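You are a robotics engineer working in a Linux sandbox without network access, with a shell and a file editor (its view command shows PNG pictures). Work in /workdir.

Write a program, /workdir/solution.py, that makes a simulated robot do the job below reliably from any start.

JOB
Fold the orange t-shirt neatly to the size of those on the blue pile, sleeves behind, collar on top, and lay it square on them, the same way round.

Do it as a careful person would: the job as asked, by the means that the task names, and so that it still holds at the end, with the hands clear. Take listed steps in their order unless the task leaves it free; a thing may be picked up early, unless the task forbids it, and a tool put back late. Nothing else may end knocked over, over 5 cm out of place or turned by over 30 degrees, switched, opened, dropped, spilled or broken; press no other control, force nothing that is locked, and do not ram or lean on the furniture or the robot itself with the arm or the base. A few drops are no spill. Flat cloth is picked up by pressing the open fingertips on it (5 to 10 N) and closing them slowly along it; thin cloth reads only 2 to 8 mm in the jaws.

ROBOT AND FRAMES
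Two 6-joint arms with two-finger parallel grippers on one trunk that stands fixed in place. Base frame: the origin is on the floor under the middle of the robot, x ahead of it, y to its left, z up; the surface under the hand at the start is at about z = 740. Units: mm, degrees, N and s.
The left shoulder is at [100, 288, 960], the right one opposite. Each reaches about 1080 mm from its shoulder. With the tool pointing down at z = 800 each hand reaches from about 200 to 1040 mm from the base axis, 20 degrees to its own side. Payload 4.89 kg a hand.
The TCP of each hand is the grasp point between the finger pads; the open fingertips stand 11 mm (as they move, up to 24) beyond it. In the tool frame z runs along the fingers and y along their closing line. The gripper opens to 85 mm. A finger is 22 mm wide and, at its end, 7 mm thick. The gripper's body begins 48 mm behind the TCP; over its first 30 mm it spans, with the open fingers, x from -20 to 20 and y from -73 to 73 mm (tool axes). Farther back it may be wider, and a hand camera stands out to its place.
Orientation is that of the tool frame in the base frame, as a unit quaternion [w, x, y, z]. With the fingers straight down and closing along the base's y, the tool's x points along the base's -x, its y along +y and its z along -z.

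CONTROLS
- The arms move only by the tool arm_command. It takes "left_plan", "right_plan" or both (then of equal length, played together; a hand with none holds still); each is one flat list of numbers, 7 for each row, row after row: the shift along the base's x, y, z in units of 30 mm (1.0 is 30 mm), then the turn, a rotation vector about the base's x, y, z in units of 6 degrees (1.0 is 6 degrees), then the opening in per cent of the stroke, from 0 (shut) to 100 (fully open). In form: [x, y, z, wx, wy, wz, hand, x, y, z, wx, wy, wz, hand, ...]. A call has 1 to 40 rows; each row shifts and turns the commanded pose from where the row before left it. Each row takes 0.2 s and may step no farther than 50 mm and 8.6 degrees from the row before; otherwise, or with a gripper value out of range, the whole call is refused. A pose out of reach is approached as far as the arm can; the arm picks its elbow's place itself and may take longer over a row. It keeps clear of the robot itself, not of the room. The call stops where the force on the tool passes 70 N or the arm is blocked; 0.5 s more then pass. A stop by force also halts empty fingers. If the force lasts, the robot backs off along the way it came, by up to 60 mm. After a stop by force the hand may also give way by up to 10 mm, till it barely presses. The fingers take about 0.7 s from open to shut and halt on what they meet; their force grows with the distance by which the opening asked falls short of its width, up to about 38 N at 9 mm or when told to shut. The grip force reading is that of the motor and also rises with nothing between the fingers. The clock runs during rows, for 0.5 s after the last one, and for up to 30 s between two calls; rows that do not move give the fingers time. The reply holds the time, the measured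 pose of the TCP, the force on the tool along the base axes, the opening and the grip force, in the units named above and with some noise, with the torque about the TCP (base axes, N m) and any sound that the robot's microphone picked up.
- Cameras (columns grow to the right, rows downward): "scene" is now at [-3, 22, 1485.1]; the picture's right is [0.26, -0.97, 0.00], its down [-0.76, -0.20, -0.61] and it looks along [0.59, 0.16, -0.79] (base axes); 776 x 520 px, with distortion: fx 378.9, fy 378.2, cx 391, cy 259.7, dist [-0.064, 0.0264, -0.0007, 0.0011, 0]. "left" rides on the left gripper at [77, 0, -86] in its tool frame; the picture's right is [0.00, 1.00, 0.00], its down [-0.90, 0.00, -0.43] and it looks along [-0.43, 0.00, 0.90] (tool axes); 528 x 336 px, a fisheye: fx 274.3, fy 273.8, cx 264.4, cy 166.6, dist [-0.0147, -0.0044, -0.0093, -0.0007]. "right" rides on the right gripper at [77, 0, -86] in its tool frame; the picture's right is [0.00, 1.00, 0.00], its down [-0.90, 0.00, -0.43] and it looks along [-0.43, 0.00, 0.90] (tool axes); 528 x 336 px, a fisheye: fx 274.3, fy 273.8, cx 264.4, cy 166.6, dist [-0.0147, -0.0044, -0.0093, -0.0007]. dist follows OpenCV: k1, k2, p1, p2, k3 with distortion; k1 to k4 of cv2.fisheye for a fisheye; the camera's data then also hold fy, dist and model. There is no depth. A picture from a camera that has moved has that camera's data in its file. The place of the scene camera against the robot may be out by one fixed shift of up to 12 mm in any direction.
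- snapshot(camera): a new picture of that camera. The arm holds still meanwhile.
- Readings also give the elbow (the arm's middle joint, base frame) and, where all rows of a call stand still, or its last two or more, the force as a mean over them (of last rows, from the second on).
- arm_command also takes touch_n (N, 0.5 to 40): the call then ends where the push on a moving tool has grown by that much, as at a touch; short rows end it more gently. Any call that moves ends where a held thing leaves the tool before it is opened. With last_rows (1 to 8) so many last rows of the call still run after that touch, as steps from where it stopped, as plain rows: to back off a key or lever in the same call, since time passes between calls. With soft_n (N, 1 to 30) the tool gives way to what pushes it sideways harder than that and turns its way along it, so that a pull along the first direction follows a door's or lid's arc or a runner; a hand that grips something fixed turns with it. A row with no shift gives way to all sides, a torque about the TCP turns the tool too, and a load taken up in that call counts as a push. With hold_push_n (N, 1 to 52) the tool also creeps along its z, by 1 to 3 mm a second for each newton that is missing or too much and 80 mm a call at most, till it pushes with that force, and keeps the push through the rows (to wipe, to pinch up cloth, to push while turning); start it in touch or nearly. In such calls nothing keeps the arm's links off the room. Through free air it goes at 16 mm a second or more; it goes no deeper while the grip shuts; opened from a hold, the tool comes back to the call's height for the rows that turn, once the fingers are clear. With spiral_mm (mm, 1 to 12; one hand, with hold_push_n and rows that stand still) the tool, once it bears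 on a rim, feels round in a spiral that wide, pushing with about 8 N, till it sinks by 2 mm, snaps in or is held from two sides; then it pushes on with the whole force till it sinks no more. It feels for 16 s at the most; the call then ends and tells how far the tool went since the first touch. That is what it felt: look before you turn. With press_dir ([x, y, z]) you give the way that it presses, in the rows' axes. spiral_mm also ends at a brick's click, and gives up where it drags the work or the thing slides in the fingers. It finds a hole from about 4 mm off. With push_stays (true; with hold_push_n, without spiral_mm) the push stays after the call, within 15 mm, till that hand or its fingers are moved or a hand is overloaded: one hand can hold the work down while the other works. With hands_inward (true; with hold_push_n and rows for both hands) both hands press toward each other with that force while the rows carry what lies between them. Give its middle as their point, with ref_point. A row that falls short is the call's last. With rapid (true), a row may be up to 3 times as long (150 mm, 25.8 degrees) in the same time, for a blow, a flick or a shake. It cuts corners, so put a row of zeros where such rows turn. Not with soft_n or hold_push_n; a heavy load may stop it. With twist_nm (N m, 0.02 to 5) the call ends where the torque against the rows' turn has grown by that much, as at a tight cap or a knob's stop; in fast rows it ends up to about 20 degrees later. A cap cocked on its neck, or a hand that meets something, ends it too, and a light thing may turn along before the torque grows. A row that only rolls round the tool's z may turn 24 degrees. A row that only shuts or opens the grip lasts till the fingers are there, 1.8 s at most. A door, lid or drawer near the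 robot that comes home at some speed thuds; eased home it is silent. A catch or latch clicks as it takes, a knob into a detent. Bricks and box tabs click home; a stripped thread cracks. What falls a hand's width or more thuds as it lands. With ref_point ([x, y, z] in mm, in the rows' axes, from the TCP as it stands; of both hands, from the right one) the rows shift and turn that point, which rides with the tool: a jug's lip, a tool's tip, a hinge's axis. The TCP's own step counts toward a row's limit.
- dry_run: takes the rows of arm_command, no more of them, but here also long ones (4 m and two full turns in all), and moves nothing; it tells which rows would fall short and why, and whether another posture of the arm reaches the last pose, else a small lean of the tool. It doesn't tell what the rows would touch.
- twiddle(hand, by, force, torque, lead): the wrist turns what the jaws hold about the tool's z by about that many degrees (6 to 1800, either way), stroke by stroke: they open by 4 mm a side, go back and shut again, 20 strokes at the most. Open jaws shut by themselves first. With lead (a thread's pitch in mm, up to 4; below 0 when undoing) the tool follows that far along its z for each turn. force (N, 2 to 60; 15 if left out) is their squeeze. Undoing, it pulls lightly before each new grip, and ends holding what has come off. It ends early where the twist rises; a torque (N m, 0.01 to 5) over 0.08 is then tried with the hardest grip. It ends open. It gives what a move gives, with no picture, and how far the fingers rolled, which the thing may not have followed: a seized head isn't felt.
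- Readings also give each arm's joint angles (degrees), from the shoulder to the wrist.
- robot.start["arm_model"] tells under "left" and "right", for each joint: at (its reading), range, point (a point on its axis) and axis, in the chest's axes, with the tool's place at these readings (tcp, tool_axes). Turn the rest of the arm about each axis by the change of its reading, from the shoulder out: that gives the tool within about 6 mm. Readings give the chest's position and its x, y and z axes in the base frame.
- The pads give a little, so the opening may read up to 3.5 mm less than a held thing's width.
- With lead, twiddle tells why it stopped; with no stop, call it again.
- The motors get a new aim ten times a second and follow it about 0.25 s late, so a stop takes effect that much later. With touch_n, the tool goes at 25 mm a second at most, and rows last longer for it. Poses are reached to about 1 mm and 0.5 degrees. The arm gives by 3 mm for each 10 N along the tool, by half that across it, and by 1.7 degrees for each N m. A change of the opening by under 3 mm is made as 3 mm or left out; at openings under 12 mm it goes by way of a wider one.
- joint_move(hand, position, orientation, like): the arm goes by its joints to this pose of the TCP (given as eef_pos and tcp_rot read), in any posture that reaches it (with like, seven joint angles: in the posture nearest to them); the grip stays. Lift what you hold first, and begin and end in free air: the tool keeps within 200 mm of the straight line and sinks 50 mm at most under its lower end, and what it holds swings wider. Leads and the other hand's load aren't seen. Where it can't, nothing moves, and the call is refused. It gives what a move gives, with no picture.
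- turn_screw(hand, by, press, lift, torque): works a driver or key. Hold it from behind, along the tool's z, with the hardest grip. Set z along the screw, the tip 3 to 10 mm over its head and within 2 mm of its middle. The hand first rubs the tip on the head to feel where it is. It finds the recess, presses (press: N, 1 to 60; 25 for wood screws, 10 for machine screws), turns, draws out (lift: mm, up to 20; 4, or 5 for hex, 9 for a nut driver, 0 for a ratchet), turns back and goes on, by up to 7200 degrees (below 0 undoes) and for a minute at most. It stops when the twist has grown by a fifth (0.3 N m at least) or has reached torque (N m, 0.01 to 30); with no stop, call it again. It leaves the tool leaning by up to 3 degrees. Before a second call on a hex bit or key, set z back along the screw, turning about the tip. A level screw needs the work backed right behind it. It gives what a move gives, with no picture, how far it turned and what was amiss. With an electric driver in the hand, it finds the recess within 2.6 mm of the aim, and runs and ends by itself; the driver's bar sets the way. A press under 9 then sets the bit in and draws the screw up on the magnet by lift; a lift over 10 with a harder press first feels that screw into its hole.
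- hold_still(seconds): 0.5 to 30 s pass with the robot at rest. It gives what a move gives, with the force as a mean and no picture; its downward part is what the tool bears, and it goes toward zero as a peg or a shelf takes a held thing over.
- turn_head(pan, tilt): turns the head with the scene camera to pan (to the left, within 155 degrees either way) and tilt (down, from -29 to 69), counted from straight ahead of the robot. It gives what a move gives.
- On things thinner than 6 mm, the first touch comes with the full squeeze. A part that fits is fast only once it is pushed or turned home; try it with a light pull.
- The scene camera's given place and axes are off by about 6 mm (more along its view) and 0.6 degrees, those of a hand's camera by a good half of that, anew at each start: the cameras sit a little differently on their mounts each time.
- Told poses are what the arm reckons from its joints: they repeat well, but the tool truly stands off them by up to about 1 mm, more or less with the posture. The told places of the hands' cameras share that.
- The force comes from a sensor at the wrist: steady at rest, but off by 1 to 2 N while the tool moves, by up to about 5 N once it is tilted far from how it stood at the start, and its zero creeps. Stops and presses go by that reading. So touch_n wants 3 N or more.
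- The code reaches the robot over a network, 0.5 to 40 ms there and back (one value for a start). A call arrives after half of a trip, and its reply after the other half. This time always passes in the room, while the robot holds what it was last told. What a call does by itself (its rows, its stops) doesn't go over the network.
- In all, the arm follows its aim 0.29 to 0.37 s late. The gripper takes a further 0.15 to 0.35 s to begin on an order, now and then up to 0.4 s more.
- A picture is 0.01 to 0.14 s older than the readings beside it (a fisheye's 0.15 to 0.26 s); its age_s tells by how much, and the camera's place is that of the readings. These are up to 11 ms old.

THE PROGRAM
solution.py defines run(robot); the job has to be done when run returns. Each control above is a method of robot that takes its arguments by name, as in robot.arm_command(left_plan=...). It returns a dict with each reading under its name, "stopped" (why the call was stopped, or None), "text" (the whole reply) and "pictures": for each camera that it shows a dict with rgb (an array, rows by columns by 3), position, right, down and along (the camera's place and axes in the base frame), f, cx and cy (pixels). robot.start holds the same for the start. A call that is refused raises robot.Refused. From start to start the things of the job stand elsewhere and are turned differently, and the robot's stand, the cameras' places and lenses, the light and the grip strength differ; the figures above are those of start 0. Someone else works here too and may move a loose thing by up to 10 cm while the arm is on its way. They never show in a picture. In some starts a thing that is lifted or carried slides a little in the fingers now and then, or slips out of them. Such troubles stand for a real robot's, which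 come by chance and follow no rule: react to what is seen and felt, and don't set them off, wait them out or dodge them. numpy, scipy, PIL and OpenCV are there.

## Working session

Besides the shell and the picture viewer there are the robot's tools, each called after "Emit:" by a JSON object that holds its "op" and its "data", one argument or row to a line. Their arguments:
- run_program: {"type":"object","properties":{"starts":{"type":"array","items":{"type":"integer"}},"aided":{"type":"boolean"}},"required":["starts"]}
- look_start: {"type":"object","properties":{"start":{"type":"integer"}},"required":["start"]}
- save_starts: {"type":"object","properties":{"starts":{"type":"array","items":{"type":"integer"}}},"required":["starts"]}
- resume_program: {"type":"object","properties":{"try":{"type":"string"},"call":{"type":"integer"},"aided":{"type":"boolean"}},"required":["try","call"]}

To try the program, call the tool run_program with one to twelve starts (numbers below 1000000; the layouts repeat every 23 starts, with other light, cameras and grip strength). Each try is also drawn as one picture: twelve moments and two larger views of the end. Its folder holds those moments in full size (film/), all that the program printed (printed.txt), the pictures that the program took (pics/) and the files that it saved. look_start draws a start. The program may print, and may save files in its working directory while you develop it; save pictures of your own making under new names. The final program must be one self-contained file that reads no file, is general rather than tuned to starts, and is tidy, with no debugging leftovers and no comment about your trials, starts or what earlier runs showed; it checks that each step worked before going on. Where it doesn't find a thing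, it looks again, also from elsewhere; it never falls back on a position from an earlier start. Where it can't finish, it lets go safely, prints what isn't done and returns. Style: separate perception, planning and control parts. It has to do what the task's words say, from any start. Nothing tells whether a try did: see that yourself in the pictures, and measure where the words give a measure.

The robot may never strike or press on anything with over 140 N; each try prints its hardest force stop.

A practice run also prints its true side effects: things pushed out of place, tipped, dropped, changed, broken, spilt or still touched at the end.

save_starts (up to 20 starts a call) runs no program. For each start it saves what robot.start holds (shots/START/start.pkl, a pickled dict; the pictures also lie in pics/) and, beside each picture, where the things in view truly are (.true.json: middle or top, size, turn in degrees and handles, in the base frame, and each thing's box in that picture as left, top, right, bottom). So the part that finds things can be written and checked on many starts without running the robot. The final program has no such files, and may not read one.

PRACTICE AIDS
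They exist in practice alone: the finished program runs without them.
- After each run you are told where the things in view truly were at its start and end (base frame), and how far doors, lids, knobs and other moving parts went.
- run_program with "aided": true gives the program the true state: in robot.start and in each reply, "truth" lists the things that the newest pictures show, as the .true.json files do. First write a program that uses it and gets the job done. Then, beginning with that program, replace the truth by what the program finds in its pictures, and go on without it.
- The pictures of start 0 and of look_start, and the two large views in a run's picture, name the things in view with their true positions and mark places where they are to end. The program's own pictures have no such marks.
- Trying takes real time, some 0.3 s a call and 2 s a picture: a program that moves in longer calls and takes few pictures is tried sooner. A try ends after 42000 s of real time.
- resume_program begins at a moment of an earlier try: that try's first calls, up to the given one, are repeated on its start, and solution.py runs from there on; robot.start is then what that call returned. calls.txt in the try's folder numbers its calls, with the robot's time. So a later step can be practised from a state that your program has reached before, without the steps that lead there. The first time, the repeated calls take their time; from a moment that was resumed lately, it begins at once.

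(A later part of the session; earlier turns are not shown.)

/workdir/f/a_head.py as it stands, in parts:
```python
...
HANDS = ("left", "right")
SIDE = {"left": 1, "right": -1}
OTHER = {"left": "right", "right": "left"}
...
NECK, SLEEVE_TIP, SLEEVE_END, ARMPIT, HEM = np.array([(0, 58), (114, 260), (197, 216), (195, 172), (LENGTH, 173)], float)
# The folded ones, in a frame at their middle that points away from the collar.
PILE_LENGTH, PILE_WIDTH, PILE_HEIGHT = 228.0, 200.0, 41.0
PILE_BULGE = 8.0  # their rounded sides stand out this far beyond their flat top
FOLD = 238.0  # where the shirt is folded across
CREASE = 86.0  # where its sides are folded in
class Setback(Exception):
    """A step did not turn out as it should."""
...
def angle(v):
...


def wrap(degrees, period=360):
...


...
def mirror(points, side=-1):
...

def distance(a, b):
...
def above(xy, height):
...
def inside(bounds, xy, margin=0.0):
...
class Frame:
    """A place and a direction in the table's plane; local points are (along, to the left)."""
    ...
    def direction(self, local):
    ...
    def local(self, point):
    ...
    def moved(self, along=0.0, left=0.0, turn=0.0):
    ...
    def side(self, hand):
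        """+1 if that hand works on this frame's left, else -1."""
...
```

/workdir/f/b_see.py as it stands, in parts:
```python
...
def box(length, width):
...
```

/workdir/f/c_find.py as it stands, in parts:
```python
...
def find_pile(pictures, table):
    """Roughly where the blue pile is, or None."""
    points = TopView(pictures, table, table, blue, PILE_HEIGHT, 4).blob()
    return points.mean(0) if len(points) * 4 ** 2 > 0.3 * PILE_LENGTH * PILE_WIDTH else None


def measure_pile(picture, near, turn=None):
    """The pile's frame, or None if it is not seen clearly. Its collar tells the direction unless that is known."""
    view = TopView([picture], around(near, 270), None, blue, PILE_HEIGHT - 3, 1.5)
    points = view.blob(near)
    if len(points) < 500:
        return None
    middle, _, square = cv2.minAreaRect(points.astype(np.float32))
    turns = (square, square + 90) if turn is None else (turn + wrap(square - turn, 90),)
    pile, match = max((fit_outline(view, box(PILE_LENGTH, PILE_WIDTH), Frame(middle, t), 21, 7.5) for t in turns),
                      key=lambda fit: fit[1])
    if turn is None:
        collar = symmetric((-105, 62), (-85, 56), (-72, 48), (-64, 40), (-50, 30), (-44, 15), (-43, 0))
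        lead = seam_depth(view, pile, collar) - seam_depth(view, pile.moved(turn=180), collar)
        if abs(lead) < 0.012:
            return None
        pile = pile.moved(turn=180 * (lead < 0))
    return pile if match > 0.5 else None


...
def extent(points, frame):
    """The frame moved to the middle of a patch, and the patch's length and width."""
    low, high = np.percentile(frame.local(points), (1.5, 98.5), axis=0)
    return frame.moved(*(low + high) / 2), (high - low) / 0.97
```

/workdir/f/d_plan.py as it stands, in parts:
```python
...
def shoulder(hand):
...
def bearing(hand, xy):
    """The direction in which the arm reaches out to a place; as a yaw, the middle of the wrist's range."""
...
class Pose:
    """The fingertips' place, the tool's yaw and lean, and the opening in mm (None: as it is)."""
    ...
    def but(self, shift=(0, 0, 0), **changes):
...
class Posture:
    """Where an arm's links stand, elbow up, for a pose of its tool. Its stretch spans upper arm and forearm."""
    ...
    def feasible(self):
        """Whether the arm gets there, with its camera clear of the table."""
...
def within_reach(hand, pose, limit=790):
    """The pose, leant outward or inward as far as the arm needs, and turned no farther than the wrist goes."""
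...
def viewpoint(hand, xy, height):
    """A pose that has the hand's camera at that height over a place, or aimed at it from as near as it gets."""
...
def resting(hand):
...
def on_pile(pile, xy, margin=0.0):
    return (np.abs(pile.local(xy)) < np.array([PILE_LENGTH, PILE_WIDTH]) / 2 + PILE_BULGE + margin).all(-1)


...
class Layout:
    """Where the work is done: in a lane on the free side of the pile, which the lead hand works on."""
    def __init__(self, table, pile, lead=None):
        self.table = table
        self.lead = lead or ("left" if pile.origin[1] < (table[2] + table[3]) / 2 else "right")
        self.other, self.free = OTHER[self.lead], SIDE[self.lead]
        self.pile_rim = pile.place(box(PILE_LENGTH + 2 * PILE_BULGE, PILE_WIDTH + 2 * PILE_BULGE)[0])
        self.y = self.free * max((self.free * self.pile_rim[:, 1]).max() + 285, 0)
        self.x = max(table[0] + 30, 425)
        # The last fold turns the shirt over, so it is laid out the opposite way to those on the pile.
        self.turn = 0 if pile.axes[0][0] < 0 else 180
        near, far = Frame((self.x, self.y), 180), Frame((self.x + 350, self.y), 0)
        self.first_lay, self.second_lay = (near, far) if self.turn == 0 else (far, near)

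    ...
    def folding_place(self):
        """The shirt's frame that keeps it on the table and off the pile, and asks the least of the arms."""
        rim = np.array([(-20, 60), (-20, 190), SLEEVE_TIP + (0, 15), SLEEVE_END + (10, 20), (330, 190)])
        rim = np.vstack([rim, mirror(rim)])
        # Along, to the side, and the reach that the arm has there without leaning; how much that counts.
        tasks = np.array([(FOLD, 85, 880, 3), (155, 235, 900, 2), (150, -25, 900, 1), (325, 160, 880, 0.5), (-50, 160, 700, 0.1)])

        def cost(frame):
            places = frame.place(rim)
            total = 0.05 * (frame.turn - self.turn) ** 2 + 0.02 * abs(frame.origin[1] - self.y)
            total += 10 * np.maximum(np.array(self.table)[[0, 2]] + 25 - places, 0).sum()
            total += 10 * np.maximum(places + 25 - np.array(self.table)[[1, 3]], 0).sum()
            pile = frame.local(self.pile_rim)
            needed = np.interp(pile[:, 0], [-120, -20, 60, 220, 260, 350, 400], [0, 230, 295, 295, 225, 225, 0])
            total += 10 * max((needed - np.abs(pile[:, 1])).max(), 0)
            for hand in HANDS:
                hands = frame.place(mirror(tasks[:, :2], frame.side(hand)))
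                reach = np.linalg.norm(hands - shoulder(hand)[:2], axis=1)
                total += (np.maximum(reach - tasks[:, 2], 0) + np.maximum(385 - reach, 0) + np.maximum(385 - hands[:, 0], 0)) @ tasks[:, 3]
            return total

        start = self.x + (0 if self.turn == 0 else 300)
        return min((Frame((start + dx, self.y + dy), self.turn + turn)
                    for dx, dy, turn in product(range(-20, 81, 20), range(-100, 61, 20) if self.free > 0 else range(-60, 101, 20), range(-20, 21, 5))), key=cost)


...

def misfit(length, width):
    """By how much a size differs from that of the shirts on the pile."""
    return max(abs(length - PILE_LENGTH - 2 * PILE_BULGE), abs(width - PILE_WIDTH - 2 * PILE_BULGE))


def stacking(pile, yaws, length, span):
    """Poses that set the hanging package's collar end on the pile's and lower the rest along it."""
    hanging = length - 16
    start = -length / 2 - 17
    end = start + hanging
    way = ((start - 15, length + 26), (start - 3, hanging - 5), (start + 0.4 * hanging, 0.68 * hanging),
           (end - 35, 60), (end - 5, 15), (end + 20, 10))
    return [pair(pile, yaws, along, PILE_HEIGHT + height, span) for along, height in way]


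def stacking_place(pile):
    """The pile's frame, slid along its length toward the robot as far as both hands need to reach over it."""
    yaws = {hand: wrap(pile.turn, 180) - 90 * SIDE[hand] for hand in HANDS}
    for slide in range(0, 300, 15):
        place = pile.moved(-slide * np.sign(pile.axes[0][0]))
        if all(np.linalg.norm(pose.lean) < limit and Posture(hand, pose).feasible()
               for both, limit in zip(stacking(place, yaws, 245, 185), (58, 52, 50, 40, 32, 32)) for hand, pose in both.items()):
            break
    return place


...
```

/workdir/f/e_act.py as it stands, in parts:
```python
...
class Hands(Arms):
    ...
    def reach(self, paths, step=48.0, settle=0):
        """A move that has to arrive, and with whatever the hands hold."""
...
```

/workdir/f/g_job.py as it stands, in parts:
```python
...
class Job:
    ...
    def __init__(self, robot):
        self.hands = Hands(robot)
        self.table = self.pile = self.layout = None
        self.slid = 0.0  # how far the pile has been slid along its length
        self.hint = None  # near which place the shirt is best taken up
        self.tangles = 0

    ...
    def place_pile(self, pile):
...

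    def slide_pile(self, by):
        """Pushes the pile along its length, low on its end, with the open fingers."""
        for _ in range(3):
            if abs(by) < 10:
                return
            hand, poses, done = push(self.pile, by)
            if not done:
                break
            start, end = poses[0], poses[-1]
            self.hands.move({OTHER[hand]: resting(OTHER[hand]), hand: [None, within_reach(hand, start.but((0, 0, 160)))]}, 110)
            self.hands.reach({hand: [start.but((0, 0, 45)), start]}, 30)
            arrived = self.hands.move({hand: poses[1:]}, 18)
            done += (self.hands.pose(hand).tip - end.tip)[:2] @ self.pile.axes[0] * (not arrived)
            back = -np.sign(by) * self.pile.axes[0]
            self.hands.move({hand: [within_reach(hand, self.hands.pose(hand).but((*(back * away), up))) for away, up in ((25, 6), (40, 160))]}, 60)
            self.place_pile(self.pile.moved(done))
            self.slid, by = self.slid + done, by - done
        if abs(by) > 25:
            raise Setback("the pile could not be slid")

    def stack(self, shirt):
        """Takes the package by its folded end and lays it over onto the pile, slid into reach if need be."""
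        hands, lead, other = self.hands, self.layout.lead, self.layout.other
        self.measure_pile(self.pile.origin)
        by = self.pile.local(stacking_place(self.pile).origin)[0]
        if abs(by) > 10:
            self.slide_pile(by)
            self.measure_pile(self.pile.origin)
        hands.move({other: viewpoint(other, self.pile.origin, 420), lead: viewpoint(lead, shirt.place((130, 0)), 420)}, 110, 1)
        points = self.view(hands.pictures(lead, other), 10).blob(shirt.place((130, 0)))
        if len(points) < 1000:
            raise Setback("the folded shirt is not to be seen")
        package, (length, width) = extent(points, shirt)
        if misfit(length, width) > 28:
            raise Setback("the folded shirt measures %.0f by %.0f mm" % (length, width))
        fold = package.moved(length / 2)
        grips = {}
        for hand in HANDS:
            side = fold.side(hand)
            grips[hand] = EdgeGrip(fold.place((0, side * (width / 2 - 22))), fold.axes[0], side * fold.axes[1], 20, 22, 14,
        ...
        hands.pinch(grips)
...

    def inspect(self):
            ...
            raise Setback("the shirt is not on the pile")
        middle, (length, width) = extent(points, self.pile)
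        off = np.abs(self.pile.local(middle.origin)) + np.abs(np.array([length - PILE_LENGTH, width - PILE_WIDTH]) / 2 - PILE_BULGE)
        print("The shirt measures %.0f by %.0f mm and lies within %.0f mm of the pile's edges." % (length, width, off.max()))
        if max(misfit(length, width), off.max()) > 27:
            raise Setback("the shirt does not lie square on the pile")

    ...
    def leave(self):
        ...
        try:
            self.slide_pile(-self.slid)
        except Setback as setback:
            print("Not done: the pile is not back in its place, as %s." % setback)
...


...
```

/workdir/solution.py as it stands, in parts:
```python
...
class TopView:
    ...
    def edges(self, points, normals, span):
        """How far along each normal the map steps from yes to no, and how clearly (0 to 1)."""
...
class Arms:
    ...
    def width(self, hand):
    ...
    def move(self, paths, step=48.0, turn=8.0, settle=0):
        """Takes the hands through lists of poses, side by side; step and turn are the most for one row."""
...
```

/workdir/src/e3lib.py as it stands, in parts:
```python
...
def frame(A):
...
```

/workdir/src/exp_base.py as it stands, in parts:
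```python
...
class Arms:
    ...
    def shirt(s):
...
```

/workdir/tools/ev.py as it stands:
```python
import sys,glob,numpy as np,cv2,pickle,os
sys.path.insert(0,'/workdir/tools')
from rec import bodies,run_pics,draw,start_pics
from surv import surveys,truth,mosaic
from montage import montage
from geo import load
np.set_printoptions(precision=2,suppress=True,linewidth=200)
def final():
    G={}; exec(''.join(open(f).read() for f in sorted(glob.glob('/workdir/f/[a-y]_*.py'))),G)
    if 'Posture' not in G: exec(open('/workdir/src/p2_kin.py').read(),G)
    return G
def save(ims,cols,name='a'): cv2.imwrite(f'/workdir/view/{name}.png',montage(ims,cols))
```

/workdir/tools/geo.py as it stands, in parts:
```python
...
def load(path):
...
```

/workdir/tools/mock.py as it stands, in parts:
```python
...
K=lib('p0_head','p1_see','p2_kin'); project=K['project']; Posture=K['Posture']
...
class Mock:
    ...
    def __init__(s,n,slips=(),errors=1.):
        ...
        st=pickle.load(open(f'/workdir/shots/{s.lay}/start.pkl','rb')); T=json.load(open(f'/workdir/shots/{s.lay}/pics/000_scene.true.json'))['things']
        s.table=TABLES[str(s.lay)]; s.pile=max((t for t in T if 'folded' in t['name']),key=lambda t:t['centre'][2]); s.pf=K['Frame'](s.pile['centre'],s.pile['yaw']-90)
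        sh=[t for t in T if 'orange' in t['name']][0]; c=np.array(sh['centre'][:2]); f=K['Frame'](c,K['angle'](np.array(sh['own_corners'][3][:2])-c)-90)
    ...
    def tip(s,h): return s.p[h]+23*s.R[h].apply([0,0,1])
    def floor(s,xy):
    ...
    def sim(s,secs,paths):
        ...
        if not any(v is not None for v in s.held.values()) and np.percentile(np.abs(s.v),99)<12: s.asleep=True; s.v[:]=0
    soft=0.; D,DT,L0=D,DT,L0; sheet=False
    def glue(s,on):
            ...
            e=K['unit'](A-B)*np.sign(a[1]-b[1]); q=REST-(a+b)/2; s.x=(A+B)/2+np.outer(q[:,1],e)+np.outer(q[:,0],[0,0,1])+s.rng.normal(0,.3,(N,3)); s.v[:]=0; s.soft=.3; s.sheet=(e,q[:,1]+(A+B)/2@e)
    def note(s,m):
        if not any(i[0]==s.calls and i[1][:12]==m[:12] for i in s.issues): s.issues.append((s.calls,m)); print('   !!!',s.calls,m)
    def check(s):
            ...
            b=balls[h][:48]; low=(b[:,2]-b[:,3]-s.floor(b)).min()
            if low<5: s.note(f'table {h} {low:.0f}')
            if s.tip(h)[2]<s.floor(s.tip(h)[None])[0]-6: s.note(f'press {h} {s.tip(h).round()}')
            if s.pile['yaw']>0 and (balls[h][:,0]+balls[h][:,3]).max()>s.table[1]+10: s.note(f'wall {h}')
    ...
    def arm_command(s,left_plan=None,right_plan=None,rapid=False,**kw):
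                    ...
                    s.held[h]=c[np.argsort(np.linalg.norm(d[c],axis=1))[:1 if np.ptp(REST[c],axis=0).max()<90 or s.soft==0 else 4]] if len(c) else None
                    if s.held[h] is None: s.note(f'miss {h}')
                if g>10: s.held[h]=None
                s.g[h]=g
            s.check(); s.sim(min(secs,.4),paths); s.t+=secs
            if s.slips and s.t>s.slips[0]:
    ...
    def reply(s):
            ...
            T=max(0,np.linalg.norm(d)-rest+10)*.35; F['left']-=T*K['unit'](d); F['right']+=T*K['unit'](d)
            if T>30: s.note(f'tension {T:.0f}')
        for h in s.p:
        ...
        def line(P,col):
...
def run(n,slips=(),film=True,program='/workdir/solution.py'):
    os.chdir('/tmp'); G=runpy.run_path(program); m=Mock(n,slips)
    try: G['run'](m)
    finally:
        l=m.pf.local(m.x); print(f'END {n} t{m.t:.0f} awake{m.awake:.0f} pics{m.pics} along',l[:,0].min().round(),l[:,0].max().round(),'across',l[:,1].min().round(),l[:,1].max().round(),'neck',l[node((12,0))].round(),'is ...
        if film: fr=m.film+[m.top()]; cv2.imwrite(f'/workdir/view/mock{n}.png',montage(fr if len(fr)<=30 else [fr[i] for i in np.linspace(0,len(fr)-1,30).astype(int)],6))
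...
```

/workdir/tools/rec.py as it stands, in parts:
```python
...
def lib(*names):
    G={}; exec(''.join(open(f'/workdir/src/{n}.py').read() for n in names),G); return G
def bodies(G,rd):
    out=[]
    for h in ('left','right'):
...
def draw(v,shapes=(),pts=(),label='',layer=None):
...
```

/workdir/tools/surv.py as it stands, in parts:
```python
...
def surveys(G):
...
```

```bash
cd /workdir; python3 - <<'E'
s=open('f/d_plan.py').read()
old=s[s.index('def stacking_place'):]
new='''def stacking_place(table, pile, shirt):
    """The pile's frame, slid toward the robot and the folded shirt as far as both hands need to reach over it."""
    yaws = {hand: wrap(pile.turn, 180) - 90 * SIDE[hand] for hand in HANDS}
    toward = np.sign([-pile.axes[0][0], pile.local(shirt.origin)[1]])
    best, least = pile, np.inf
    for slide in sorted(product(range(0, 241, 30), range(0, 181, 30)), key=sum):
        place = pile.moved(*toward * slide)
        cost = 0.5 * sum(slide) + 30 * np.count_nonzero(slide)
        blocked = not inside(table, rim(place), -10).all() or inside((-40, 300, -165, 165), shirt.local(rim(place))).any()
        if cost >= least or (any(slide) and blocked):
            continue
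        cost += max(8 * max(np.linalg.norm(pose.lean) - easy, 0) + 1000 * (not Posture(hand, pose).feasible())
                    for both, easy in zip(stacking(place, yaws, 245, 185), (48, 42, 40, 30, 22, 20)) for hand, pose in both.items())
        if cost < least:
            best, least = place, cost
    return best


def push(pile, axis, by):
    """A hand, its poses and how far they slide the pile along one of its axes: by, or as much of it as the hand can."""
    way = pile.axes[axis] * np.sign(by)
    strokes = []
    for hand in HANDS:
        poses, done = [], 0.0
        yaw = bearing(hand, pile.origin) + wrap(angle(way) - bearing(hand, pile.origin), 180)
        for along in [-30, *np.linspace(0, abs(by), 6)]:
            place = pile.origin + way * (along - PILE_SIZE[axis] / 2 - 9)
            options = (Pose(above(place, abs(lean) / 6 - 6), yaw, way * lean, 85.0) for lean in (21, 14, 28, 7, 0, -7, -14))
            pose = next((p for p in options if Posture(hand, p).feasible() and Posture(hand, p.but((0, 0, 100))).feasible()), None)
            if pose is None:
                break
            poses.append(pose)
            done = max(along, 0)
        merit = done + sum(pose.lean @ way for pose in poses) / 10 - distance(pile.origin, shoulder(hand)) / 100
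        strokes.append((merit, hand, poses, done * np.sign(by)))
    return max(strokes, key=lambda stroke: stroke[0])[1:]


'''
s=s.replace(old,new)
s=s.replace('''    return (np.abs(pile.local(xy)) < np.array([PILE_LENGTH, PILE_WIDTH]) / 2 + PILE_BULGE + margin).all(-1)
''','''    return (np.abs(pile.local(xy)) < PILE_SIZE / 2 + margin).all(-1)


def rim(pile):
    return pile.place(box(*PILE_SIZE)[0])
''')
s=s.replace("        self.pile_rim = pile.place(box(PILE_LENGTH + 2 * PILE_BULGE, PILE_WIDTH + 2 * PILE_BULGE)[0])\n","        self.pile_rim = rim(pile)\n")
s=s.replace('''        rim = np.array([(-20, 60), (-20, 190), SLEEVE_TIP + (0, 15), SLEEVE_END + (10, 20), (330, 190)])
        rim = np.vstack([rim, mirror(rim)])
''','''        corners = np.array([(-20, 60), (-20, 190), SLEEVE_TIP + (0, 15), SLEEVE_END + (10, 20), (330, 190)])
        corners = np.vstack([corners, mirror(corners)])
''').replace("places = frame.place(rim)","places = frame.place(corners)")
s=s[:s.index('def misfit')]+s[s.index('def stacking(pile'):]
open('f/d_plan.py','w').write(s)

s=open('f/a_head.py').read()
s=s.replace('''PILE_LENGTH, PILE_WIDTH, PILE_HEIGHT = 228.0, 200.0, 41.0
PILE_BULGE = 8.0  # their rounded sides stand out this far beyond their flat top
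''','''PILE_SIZE, PILE_TOP, PILE_HEIGHT = np.array([244.0, 215.0]), np.array([228.0, 200.0]), 41.0
''')
open('f/a_head.py','w').write(s)
s=open('f/c_find.py').read()
s=s.replace('box(PILE_LENGTH, PILE_WIDTH)','box(*PILE_TOP)').replace('0.3 * PILE_LENGTH * PILE_WIDTH','0.3 * PILE_TOP.prod()')
s=s.replace('''    """The frame moved to the middle of a patch, and the patch's length and width."""''','''    """The frame moved to the middle of a patch, and the patch's size (length, width)."""''')
open('f/c_find.py','w').write(s)

s=open('f/g_job.py').read()
old=s[s.index('    def slide_pile'):s.index('        hands.move({other: viewpoint(other, self.pile.origin, 420), lead')]
new='''    def slide_pile(self, goal, axes):
        """Pushes the pile to a place, along one of its axes after the other, with the open fingers low on its side."""
        hands = self.hands
        for axis in np.repeat(axes, 2):
            by = self.pile.local(goal)[axis]
            hand, poses, done = push(self.pile, axis, by)
            if abs(done) < 15:
                continue
            start, way = poses[0], self.pile.axes[axis]
            hands.move({OTHER[hand]: resting(OTHER[hand]), hand: [None, within_reach(hand, start.but((0, 0, 160)))]}, 110)
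            hands.reach({hand: [start.but((0, 0, 45)), start]}, 24)
            if not hands.move({hand: poses[1:]}, 18):
                done += (hands.pose(hand).tip - poses[-1].tip)[:2] @ way
            hands.move({hand: [within_reach(hand, hands.pose(hand).but((*(-np.sign(by) * away * way), up)))
                               for away, up in ((25, 6), (40, 160))]}, 60)
            self.place_pile(Frame(self.pile.origin + done * way, self.pile.turn))
        if distance(self.pile.origin, goal) > 30:
            raise Setback("the pile could not be slid")

    def stack(self, shirt):
        """Takes the package by its folded end and lays it over onto the pile, slid into reach if need be."""
        hands, lead, other = self.hands, self.layout.lead, self.layout.other
        self.measure_pile(self.pile.origin)
        goal = stacking_place(self.table, self.pile, shirt).origin
        if distance(goal, self.pile.origin) > 15:
            self.home = self.home or self.pile
            self.slide_pile(goal, (1, 0))
            self.measure_pile(self.pile.origin)
'''
s=s.replace(old,new)
s=s.replace("        self.slid = 0.0  # how far the pile has been slid along its length\n","        self.home = None  # where the pile stood before it was slid\n")
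s=s.replace('''        package, (length, width) = extent(points, shirt)
        if misfit(length, width) > 28:''','''        package, (length, width) = extent(points, shirt)
        if np.abs((length, width) - PILE_SIZE).max() > 28:''')
s=s.replace('''        middle, (length, width) = extent(points, self.pile)
        off = np.abs(self.pile.local(middle.origin)) + np.abs(np.array([length - PILE_LENGTH, width - PILE_WIDTH]) / 2 - PILE_BULGE)
        print("The shirt measures %.0f by %.0f mm and lies within %.0f mm of the pile's edges." % (length, width, off.max()))
        if max(misfit(length, width), off.max()) > 27:''','''        middle, size = extent(points, self.pile)
        off = np.abs(self.pile.local(middle.origin)) + np.abs(size - PILE_SIZE) / 2
        print("The shirt measures %.0f by %.0f mm and lies within %.0f mm of the pile's edges." % (*size, off.max()))
        if max(*np.abs(size - PILE_SIZE), *off) > 27:''')
s=s.replace("            self.slide_pile(-self.slid)\n","            if self.home:\n                self.slide_pile(self.home.origin, (0, 1))\n")
open('f/g_job.py','w').write(s)

s=open('tools/rec.py').read()
s=s.replace("def bodies(G,rd):\n    out=[]","OLD=lib('p0_head','p1_see','p2_kin')\ndef bodies(G,rd):\n    out=[]; G=OLD")
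open('tools/rec.py','w').write(s)
s=open('tools/mock.py').read()
s=s.replace("            s.check(); s.sim(","            s.push(); s.check(); s.sim(")
s=s.replace("    def note(s,m):",'''    def push(s):
        for h in s.p:
            if s.g[h]>60 and s.tip(h)[2]<750:
                l=s.pf.local(s.tip(h)); pen=np.array([131,116.5])-abs(l)
                if (pen>0).all():
                    k=pen.argmin(); d=-np.sign(l[k])*pen[k]*s.pf.axes[k]; s.pf=K['Frame'](s.pf.origin+d,s.pf.turn); s.x[s.x[:,2].max()<900 and s.x[:,2]>760,:2]+=d
    def note(s,m):''')
s=s.replace("s.pf=K['Frame'](s.pile['centre'],s.pile['yaw']-90)","s.pf=s.pf0=K['Frame'](s.pile['centre'],s.pile['yaw']-90)")
s=s.replace("if s.tip(h)[2]<s.floor(s.tip(h)[None])[0]-6:","if s.tip(h)[2]+s.g[h]/85*12<s.floor(s.tip(h)[None])[0]-6:")
s=s.replace("'issues',len(m.issues))","'issues',len(m.issues),'pile moved',(m.pf.origin-m.pf0.origin).round())")
open('tools/mock.py','w').write(s)
E
cat > mkf.sh <<'E'
#!/bin/bash
# mkf.sh [extra files]: builds solution.py from f/ (plus development extras)
cd /workdir; cat f/[a-y]_*.py "$@" > solution.py; python3 -m py_compile solution.py && wc -l solution.py
E
chmod +x mkf.sh; ./mkf.sh
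cat > /tmp/d2.py <<'E'
import sys,json,time; sys.path.insert(0,'/workdir/tools')
from ev import *
G=final(); T=json.load(open('/workdir/tools/tables.json'))
for n in range(23):
    th=json.load(open(f'/workdir/shots/{n}/pics/000_scene.true.json'))['things']; p=max((t for t in th if 'folded' in t['name']),key=lambda t:t['centre'][2])
    pile=G['Frame'](p['centre'],p['yaw']-90); t0=time.time(); L=G['Layout'](T[str(n)],pile); f=L.folding_place(); t1=time.time()
    sp=G['stacking_place'](T[str(n)],pile,f); by=pile.local(sp.origin); t2=time.time()
    yaws={h:G['wrap'](pile.turn,180)-90*G['SIDE'][h] for h in G['HANDS']}
    o=f"{n} slide {by.round()} t{t2-t1:.1f} lean {[int(max(np.linalg.norm(q.lean) for q in b.values())) for b in G['stacking'](sp,yaws,245,185)]}"
    P=pile
    for ax,b in ((1,by[1]),(0,by[0]),(0,-by[0]),(1,-by[1])):
        if abs(b)>10:
            h,ps,d=G['push'](P,ax,b); o+=f" | {h} {d:.0f} {[int(round(q.lean@(P.axes[ax]*np.sign(b)))) for q in ps[::3]]}"; P=G['Frame'](P.origin+P.axes[ax]*b,P.turn)
    print(o)
E
python3 /tmp/d2.py; nproc
```

```text
1144 solution.py
0 slide [0. 0.] t0.0 lean [0, 0, 0, 0, 0, 0]
1 slide [0. 0.] t0.0 lean [2, 0, 0, 0, 0, 0]
2 slide [  0. -30.] t0.1 lean [45, 39, 24, 12, 9, 6] | right -30 [21, 21, 21] | right 30 [21, 21, 21]
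3 slide [0. 0.] t0.0 lean [3, 0, 0, 0, 0, 0]
4 slide [0. 0.] t0.3 lean [95, 96, 95, 53, 38, 29]
5 slide [0. 0.] t0.0 lean [18, 12, 0, 0, 0, 0]
6 slide [0. 0.] t0.0 lean [38, 33, 11, 0, 0, 0]
7 slide [ -0. -60.] t0.1 lean [0, 0, 2, 12, 18, 21] | left -60 [21, 21, 21] | left 60 [21, 21, 21]
8 slide [-90.  -0.] t0.1 lean [0, 0, 3, 12, 18, 21] | left -90 [0, 14, 21] | left 90 [21, 21, 21]
9 slide [0. 0.] t0.0 lean [51, 45, 21, 3, 0, 0]
10 slide [0. 0.] t0.1 lean [0, 0, 0, 9, 15, 21]
11 slide [  0. -60.] t0.1 lean [47, 42, 21, 0, 0, 0] | right -60 [21, 21, 21] | right 60 [21, 21, 21]
12 slide [0. 0.] t0.0 lean [0, 0, 0, 0, 0, 0]
13 slide [30.  0.] t0.1 lean [45, 39, 18, 0, 0, 0] | right 30 [14, 21, 21] | right -30 [21, 21, 21]
14 slide [0. 0.] t0.0 lean [15, 8, 0, 0, 0, 0]
15 slide [0. 0.] t0.0 lean [45, 38, 21, 3, 0, 0]
16 slide [0. 0.] t0.0 lean [33, 26, 2, 0, 0, 0]
17 slide [0. 0.] t0.0 lean [24, 18, 0, 0, 0, 0]
18 slide [-150.   -0.] t0.1 lean [3, 0, 3, 12, 15, 18] | left -150 [-7, 7, 21] | left 150 [21, 21, 21]
19 slide [ 60. -60.] t0.1 lean [48, 38, 18, 0, 0, 0] | right -60 [21, 21, 21] | right 60 [-14, -7, 0] | right -60 [21, 21, 21] | right 60 [21, 21, 21]
20 slide [-210.   -0.] t0.2 lean [0, 0, 0, 9, 12, 18] | left -210 [14, 21, 21] | right 168 [21, 21]
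21 slide [-120.   -0.] t0.1 lean [0, 0, 0, 12, 17, 21] | left -120 [-14, 0, 14] | left 120 [21, 21, 21]
22 slide [90.  0.] t0.1 lean [51, 45, 18, 0, 0, 0] | right 90 [7, 14, 21] | right -90 [21, 21, 21]
2
```

```bash
cd /workdir; sed -i 's/inside(table, rim(place), -10).all() or inside((-40, 300, -165, 165)/inside(table, rim(place), -25).all() or inside((-20, 280, -130, 130)/; s/product(range(0, 241, 30), range(0, 181, 30))/product(range(0, 241, 20), range(0, 181, 20))/' f/d_plan.py; ./mkf.sh; python3 /tmp/d2.py | grep "|"; (time timeout 560 python3 tools/mock.py 5) 2>&1 | tail -20 > /tmp/m5.txt & (timeout 560 python3 tools/mock.py 8) 2>&1 | tail -20 > /tmp/m8.txt; wait; cat /tmp/m5.txt /tmp/m8.txt
```

```text
1144 solution.py
2 slide [ -0. -20.] t0.1 lean [48, 41, 26, 14, 9, 9] | right -20 [21, 21, 21] | right 20 [21, 21, 21]
7 slide [ -0. -60.] t0.1 lean [0, 0, 2, 12, 18, 21] | left -60 [21, 21, 21] | left 60 [21, 21, 21]
8 slide [-100.   -0.] t0.2 lean [0, 0, 3, 12, 15, 21] | left -100 [0, 14, 21] | left 100 [21, 21, 21]
11 slide [  0. -60.] t0.1 lean [47, 42, 21, 0, 0, 0] | right -60 [21, 21, 21] | right 60 [21, 21, 21]
13 slide [20. -0.] t0.1 lean [47, 42, 20, 0, 0, 0] | right 20 [14, 21, 21] | right -20 [21, 21, 21]
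18 slide [-140.    0.] t0.2 lean [3, 0, 6, 15, 18, 21] | left -140 [-7, 7, 21] | left 140 [21, 21, 21]
19 slide [   0. -160.] t0.2 lean [47, 41, 14, 0, 0, 0] | right -160 [21, 21, 21] | left 160 [21, 21, 28]
20 slide [-200.   -0.] t0.4 lean [0, 0, 0, 12, 15, 18] | left -200 [14, 21, 21] | left 200 [-14, 7, 21]
21 slide [-120.   -0.] t0.2 lean [0, 0, 0, 12, 17, 21] | left -120 [-14, 0, 14] | left 120 [21, 21, 21]
22 slide [100.  -0.] t0.2 lean [48, 42, 14, 0, 0, 0] | right 100 [7, 21, 21] | right -100 [21, 21, 21]
Setback: the cloth's edge is not where it was.
Setback: the folded shirt measures 209 by 315 mm.
   !!! 134 tension 40
   !!! 135 tension 31
Setback: the shirt's hem does not lie flat.
Setback: the shirt did not open out.
Setback: the shirt did not open out.
Setback: the cloth's edge is not where it was.
Setback: the shirt's hem does not lie flat.
   !!! 273 tension 30
Setback: the shirt's hem does not lie flat.
Not done: the shirt does not lie folded on the pile.
END 5 t383 awake257 pics94 along -156.0 158.0 across -657.0 -182.0 neck [ -21. -490.] issues 3 pile moved [0. 0.]

real	0m21.890s
user	0m21.202s
sys	0m0.639s
Setback: the folded shirt measures 297 by 319 mm.
Setback: the shirt did not open out.
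Setback: the folded shirt measures 233 by 329 mm.
Setback: the shirt did not open out.
Setback: the shirt did not open out.
Setback: the shirt did not open out.
Setback: the shirt did not open out.
Setback: the shirt did not open out.
Not done: the shirt does not lie folded on the pile.
END 8 t357 awake235 pics80 along -312.0 -4.0 across -626.0 -154.0 neck [-107. -199.] issues 0 pile moved [-1.  0.]
```

```bash
cd /workdir; cat > /tmp/d3.py <<'E'
import sys,json,time; sys.path.insert(0,'/workdir/tools')
from ev import *
G=final(); T=json.load(open('/workdir/tools/tables.json')); globals().update(G); n=4
th=json.load(open(f'/workdir/shots/{n}/pics/000_scene.true.json'))['things']; p=max((t for t in th if 'folded' in t['name']),key=lambda t:t['centre'][2])
pile=Frame(p['centre'],p['yaw']-90); table=T[str(n)]; L=Layout(table,pile); shirt=L.folding_place()
yaws = {hand: wrap(pile.turn, 180) - 90 * SIDE[hand] for hand in HANDS}
toward = np.sign([-pile.axes[0][0], pile.local(shirt.origin)[1]])
for a in (140,160,180,200):
  for b in (60,100,140,180):
    place=pile.moved(*toward*(a,b)); S=stacking(place,yaws,245,185)
    print(a,b,place.origin.round(),rim(place)[:,0].min().round(),inside((-20, 280, -130, 130), shirt.local(rim(place))).any(),[int(max(np.linalg.norm(q.lean) for q in s.values())) for s in S],[all(Posture(h,q).feasible() for h,q in s.items()) for s in S])
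E
python3 /tmp/d3.py
```

```text
140 60 [ 744. -311.] 593.0 False [96, 95, 32, 6, 0, 0] [False, False, True, True, True, True]
140 100 [ 758. -273.] 607.0 False [96, 95, 29, 3, 0, 0] [False, False, True, True, True, True]
140 140 [ 772. -236.] 622.0 True [95, 69, 26, 0, 0, 0] [False, True, True, True, True, True]
140 180 [ 787. -199.] 636.0 True [96, 59, 24, 0, 0, 0] [False, True, True, True, True, True]
160 60 [ 725. -304.] 574.0 False [96, 96, 30, 3, 0, 0] [False, False, True, True, True, True]
160 100 [ 739. -266.] 589.0 False [95, 59, 27, 0, 0, 0] [False, True, True, True, True, True]
160 140 [ 754. -229.] 603.0 True [65, 53, 23, 0, 0, 0] [True, True, True, True, True, True]
160 180 [ 768. -192.] 617.0 True [60, 51, 21, 0, 0, 0] [True, True, True, True, True, True]
180 60 [ 706. -296.] 556.0 False [72, 56, 23, 0, 0, 0] [True, True, True, True, True, True]
180 100 [ 721. -259.] 570.0 False [59, 51, 20, 0, 0, 0] [True, True, True, True, True, True]
180 140 [ 735. -222.] 584.0 True [53, 48, 18, 0, 0, 0] [True, True, True, True, True, True]
180 180 [ 749. -184.] 599.0 True [50, 42, 14, 0, 0, 0] [True, True, True, True, True, True]
200 60 [ 688. -289.] 537.0 False [56, 48, 21, 0, 0, 0] [True, True, True, True, True, True]
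200 100 [ 702. -252.] 551.0 False [51, 45, 17, 0, 0, 0] [True, True, True, True, True, True]
200 140 [ 716. -215.] 566.0 True [47, 39, 14, 0, 0, 0] [True, True, True, True, True, True]
200 180 [ 731. -177.] 580.0 True [45, 39, 12, 0, 0, 0] [True, True, True, True, True, True]
```

```bash
cd /workdir; python3 - <<'E'
s=open('f/d_plan.py').read()
old=s[s.index("        cost = 0.5 * sum(slide)"):s.index("            continue\n        cost += max(8")]
new='''        overhang = table[0] - rim(place)[:, 0].min()
        cost = 0.5 * sum(slide) + 40 * np.count_nonzero(slide) + any(slide) * 0.25 * max(overhang, 0) ** 2
        if cost >= least or inside((-20, 280, -130, 130), shirt.local(rim(place))).any():
'''
s=s.replace(old,new)
open('f/d_plan.py','w').write(s)
s=open('tools/mock.py').read()
s=s.replace("os.chdir('/tmp'); G=runpy.run_path(program); m=Mock(n,slips)","""os.chdir('/tmp'); G={}; exec(open(program).read(),G); m=Mock(n,slips)
    if os.environ.get('EASY'):
        m.easy=True
        def lenient(name):
            f=G[name]; G[name]=lambda v,g: (lambda r:(r[0] if r[1]>.45 else (g.moved(114,turn=180) if name=='find_skirt' else g),.9))(f(v,g))
        for k in ('find_skirt','find_shoulders','find_halved'): lenient(k)
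        fs=G['find_sleeves']; G['find_sleeves']=lambda v,l,e: fs(v,l,e) or {h:((l.place((-310,130*l.side(h))),l.direction(G['unit']((-1,l.side(h))))) if h==G['JOB'].layout.other else (e[h],l.axes[1]*l.side(h))) for h in e}
        G['shows_front']=lambda *a:False; G['EdgeGrip'].aim=lambda *a:None; G['TipGrip'].aim=lambda *a:None
        G['extent']=lambda p,f:(f if f is G['JOB'].pile else f.moved(135),G['PILE_SIZE']); init=G['Job'].__init__
        def keep(j,r): init(j,r); G['JOB']=j
        G['Job'].__init__=keep""")
s=s.replace("                    if s.held[h] is None: s.note(f'miss {h}')","                    if s.held[h] is None and s.easy: s.held[h]=np.array([np.linalg.norm(d,axis=1).argmin()])\n                    if s.held[h] is None: s.note(f'miss {h}')")
s=s.replace("    soft=0.;","    easy=False; soft=0.;").replace("if T>30: s.note","if T>30 and not s.easy: s.note")
open('tools/mock.py','w').write(s)
E
./mkf.sh; python3 /tmp/d2.py | grep "|"; export OMP_NUM_THREADS=1; seq 0 22 | EASY=1 xargs -P2 -I{} sh -c 'python3 tools/mock.py {} > /tmp/m{}.txt 2>&1'; for i in $(seq 0 22); do cut -c1-150 /tmp/m$i.txt | tail -12; done
```

```text
1144 solution.py
4 slide [ 180. -100.] t0.9 lean [59, 51, 20, 0, 0, 0] | right -100 [21, 21, 21] | right 0 [] | right -180 [21, 21, 21] | right 100 [-7, 7, 21]
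7 slide [ -0. -60.] t0.1 lean [0, 0, 2, 12, 18, 21] | left -60 [21, 21, 21] | left 60 [21, 21, 21]
8 slide [-100.   -0.] t0.1 lean [0, 0, 3, 12, 15, 21] | left -100 [0, 14, 21] | left 100 [21, 21, 21]
11 slide [  0. -60.] t0.1 lean [47, 42, 21, 0, 0, 0] | right -60 [21, 21, 21] | right 60 [21, 21, 21]
18 slide [-140.    0.] t0.2 lean [3, 0, 6, 15, 18, 21] | left -140 [-7, 7, 21] | left 140 [21, 21, 21]
19 slide [   0. -160.] t0.2 lean [47, 41, 14, 0, 0, 0] | right -160 [21, 21, 21] | left 160 [21, 21, 28]
20 slide [-200.   -0.] t0.4 lean [0, 0, 0, 12, 15, 18] | left -200 [14, 21, 21] | left 200 [-14, 7, 21]
21 slide [-120.   -0.] t0.2 lean [0, 0, 0, 12, 17, 21] | left -120 [-14, 0, 14] | left 120 [21, 21, 21]
22 slide [ 80. -60.] t0.3 lean [48, 42, 15, 0, 0, 0] | right -60 [21, 21, 21] | right 80 [0, 7, 21] | right -80 [21, 21, 21] | right 60 [7, 21, 21]
The shirt measures 244 by 215 mm and lies within 0 mm of the pile's edges.
END 0 t102 awake65 pics28 along -119.0 80.0 across -102.0 154.0 neck [-44.  30.] issues 0 pile moved [0. 0.]
The shirt measures 244 by 215 mm and lies within 0 mm of the pile's edges.
END 1 t101 awake65 pics28 along -113.0 76.0 across -88.0 143.0 neck [-42.  96.] issues 0 pile moved [0. 0.]
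The shirt measures 244 by 215 mm and lies within 0 mm of the pile's edges.
END 2 t100 awake65 pics28 along -138.0 79.0 across -125.0 100.0 neck [-88. -59.] issues 0 pile moved [0. 0.]
The shirt measures 244 by 215 mm and lies within 0 mm of the pile's edges.
END 3 t106 awake70 pics28 along -104.0 110.0 across -116.0 142.0 neck [-16. -81.] issues 0 pile moved [0. 0.]
Setback: the pile could not be slid.
Setback: the pile could not be slid.
Setback: the pile could not be slid.
Setback: the pile could not be slid.
   !!! 511 table right -3
   !!! 511 reach right 827 at [798. 336. 762.]
   !!! 512 reach right 936 at [817. 303. 895.]
   !!! 512 table right -140
Setback: the pile could not be slid.
Not done: the shirt does not lie folded on the pile.
Not done: the pile is not back in its place, as the pile could not be slid.
END 4 t680 awake426 pics161 along 212.0 467.0 across -589.0 -314.0 neck [ 291. -393.] issues 4 pile moved [ 77. 201.]
The shirt measures 244 by 215 mm and lies within 0 mm of the pile's edges.
END 5 t104 awake69 pics28 along -55.0 110.0 across -141.0 134.0 neck [ 43. -93.] issues 0 pile moved [0. 0.]
The shirt measures 244 by 215 mm and lies within 0 mm of the pile's edges.
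END 6 t101 awake65 pics28 along -113.0 89.0 across -102.0 156.0 neck [-47.  25.] issues 0 pile moved [0. 0.]
The shirt measures 244 by 215 mm and lies within 0 mm of the pile's edges.
END 7 t121 awake76 pics29 along -86.0 111.0 across -143.0 144.0 neck [  48. -107.] issues 0 pile moved [0. 5.]
The shirt measures 244 by 215 mm and lies within 0 mm of the pile's edges.
END 8 t120 awake76 pics29 along -53.0 93.0 across -107.0 110.0 neck [-22. -72.] issues 0 pile moved [-1.  0.]
The shirt measures 244 by 215 mm and lies within 0 mm of the pile's edges.
END 9 t100 awake64 pics28 along -109.0 105.0 across -101.0 124.0 neck [-75.  -3.] issues 0 pile moved [0. 0.]
The shirt measures 244 by 215 mm and lies within 0 mm of the pile's edges.
END 10 t104 awake67 pics28 along -130.0 132.0 across -111.0 115.0 neck [ 66. -74.] issues 0 pile moved [0. 0.]
The shirt measures 244 by 215 mm and lies within 0 mm of the pile's edges.
END 11 t118 awake73 pics29 along -115.0 93.0 across -158.0 100.0 neck [ -43. -136.] issues 0 pile moved [ 0. -2.]
The shirt measures 244 by 215 mm and lies within 0 mm of the pile's edges.
END 12 t101 awake64 pics28 along -112.0 53.0 across -155.0 101.0 neck [ -97. -110.] issues 0 pile moved [0. 0.]
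The shirt measures 244 by 215 mm and lies within 0 mm of the pile's edges.
END 13 t105 awake69 pics28 along -70.0 98.0 across -137.0 141.0 neck [  47. -100.] issues 0 pile moved [0. 0.]
The shirt measures 244 by 215 mm and lies within 0 mm of the pile's edges.
END 14 t100 awake64 pics28 along -159.0 98.0 across -111.0 116.0 neck [52. 45.] issues 0 pile moved [0. 0.]
The shirt measures 244 by 215 mm and lies within 0 mm of the pile's edges.
END 15 t100 awake64 pics28 along -174.0 110.0 across -148.0 100.0 neck [ 31. -92.] issues 0 pile moved [0. 0.]
The shirt measures 244 by 215 mm and lies within 0 mm of the pile's edges.
END 16 t100 awake64 pics28 along -116.0 101.0 across -149.0 99.0 neck [-49. -97.] issues 0 pile moved [0. 0.]
The shirt measures 244 by 215 mm and lies within 0 mm of the pile's edges.
END 17 t100 awake64 pics28 along -52.0 109.0 across -168.0 99.0 neck [44. 53.] issues 0 pile moved [0. 0.]
   !!! 64 wall left
   !!! 65 wall left
The shirt measures 244 by 215 mm and lies within 0 mm of the pile's edges.
END 18 t116 awake72 pics29 along -169.0 75.0 across -100.0 106.0 neck [ 4. -4.] issues 2 pile moved [ 7. -1.]
   !!! 81 table right 2
   !!! 82 table right -0
The shirt measures 244 by 215 mm and lies within 0 mm of the pile's edges.
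END 19 t125 awake78 pics29 along -95.0 89.0 across -99.0 111.0 neck [ 27. -93.] issues 2 pile moved [-0.  2.]
The shirt measures 244 by 215 mm and lies within 0 mm of the pile's edges.
END 20 t123 awake77 pics29 along -66.0 98.0 across -139.0 136.0 neck [  43. -100.] issues 0 pile moved [-2. -1.]
   !!! 63 wall left
   !!! 64 wall left
The shirt measures 244 by 215 mm and lies within 0 mm of the pile's edges.
END 21 t116 awake71 pics29 along -146.0 100.0 across -145.0 94.0 neck [ 37. -62.] issues 2 pile moved [-3. -0.]
The shirt measures 244 by 215 mm and lies within 0 mm of the pile's edges.
END 22 t117 awake72 pics29 along -110.0 106.0 across -102.0 149.0 neck [-70. -59.] issues 0 pile moved [ 1. -1.]
```

```bash
cd /workdir; cat > /tmp/d4.py <<'E'
import sys; sys.path.insert(0,'/workdir/tools')
from ev import *
G=final(); S=surveys(G); ims=[]
for n in (7,8,18,20):
    p=S[n]
    for k in (2,4):
        v=G['TopView']([p[k]],(500,2500,-1000,1000),height=-740,cell=5); im=draw(v,layer=0,label=f'{n} {k}')
        for x in range(1000,2500,250): cv2.line(im,(0,(2500-x)//5),(30,(2500-x)//5),(0,255,0)); cv2.putText(im,str(x),(32,(2500-x)//5+4),0,.4,(0,255,0))
        ims.append(np.clip(im*1.6,0,255).astype(np.uint8))
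save(ims,4)
E
python3 /tmp/d4.py; sed -i "s/s.note(f'table {h} {low:.0f}')/s.note(f'table {h} {low:.0f} tip {s.tip(h).round()} ball {(b[:,2]-b[:,3]-s.floor(b)).argmin()} pile {s.pf.origin.round()}')/" tools/mock.py; EASY=1 python3 tools/mock.py 19
```

```text
   !!! 81 table right 2 tip [950.  51. 753.] ball 47 pile [ 836. -138.]
   !!! 82 table right -0 tip [950.  51. 751.] ball 47 pile [ 836. -138.]
The shirt measures 244 by 215 mm and lies within 0 mm of the pile's edges.
END 19 t125 awake78 pics29 along -95.0 89.0 across -99.0 111.0 neck [ 27. -93.] issues 2 pile moved [-0.  2.]
```

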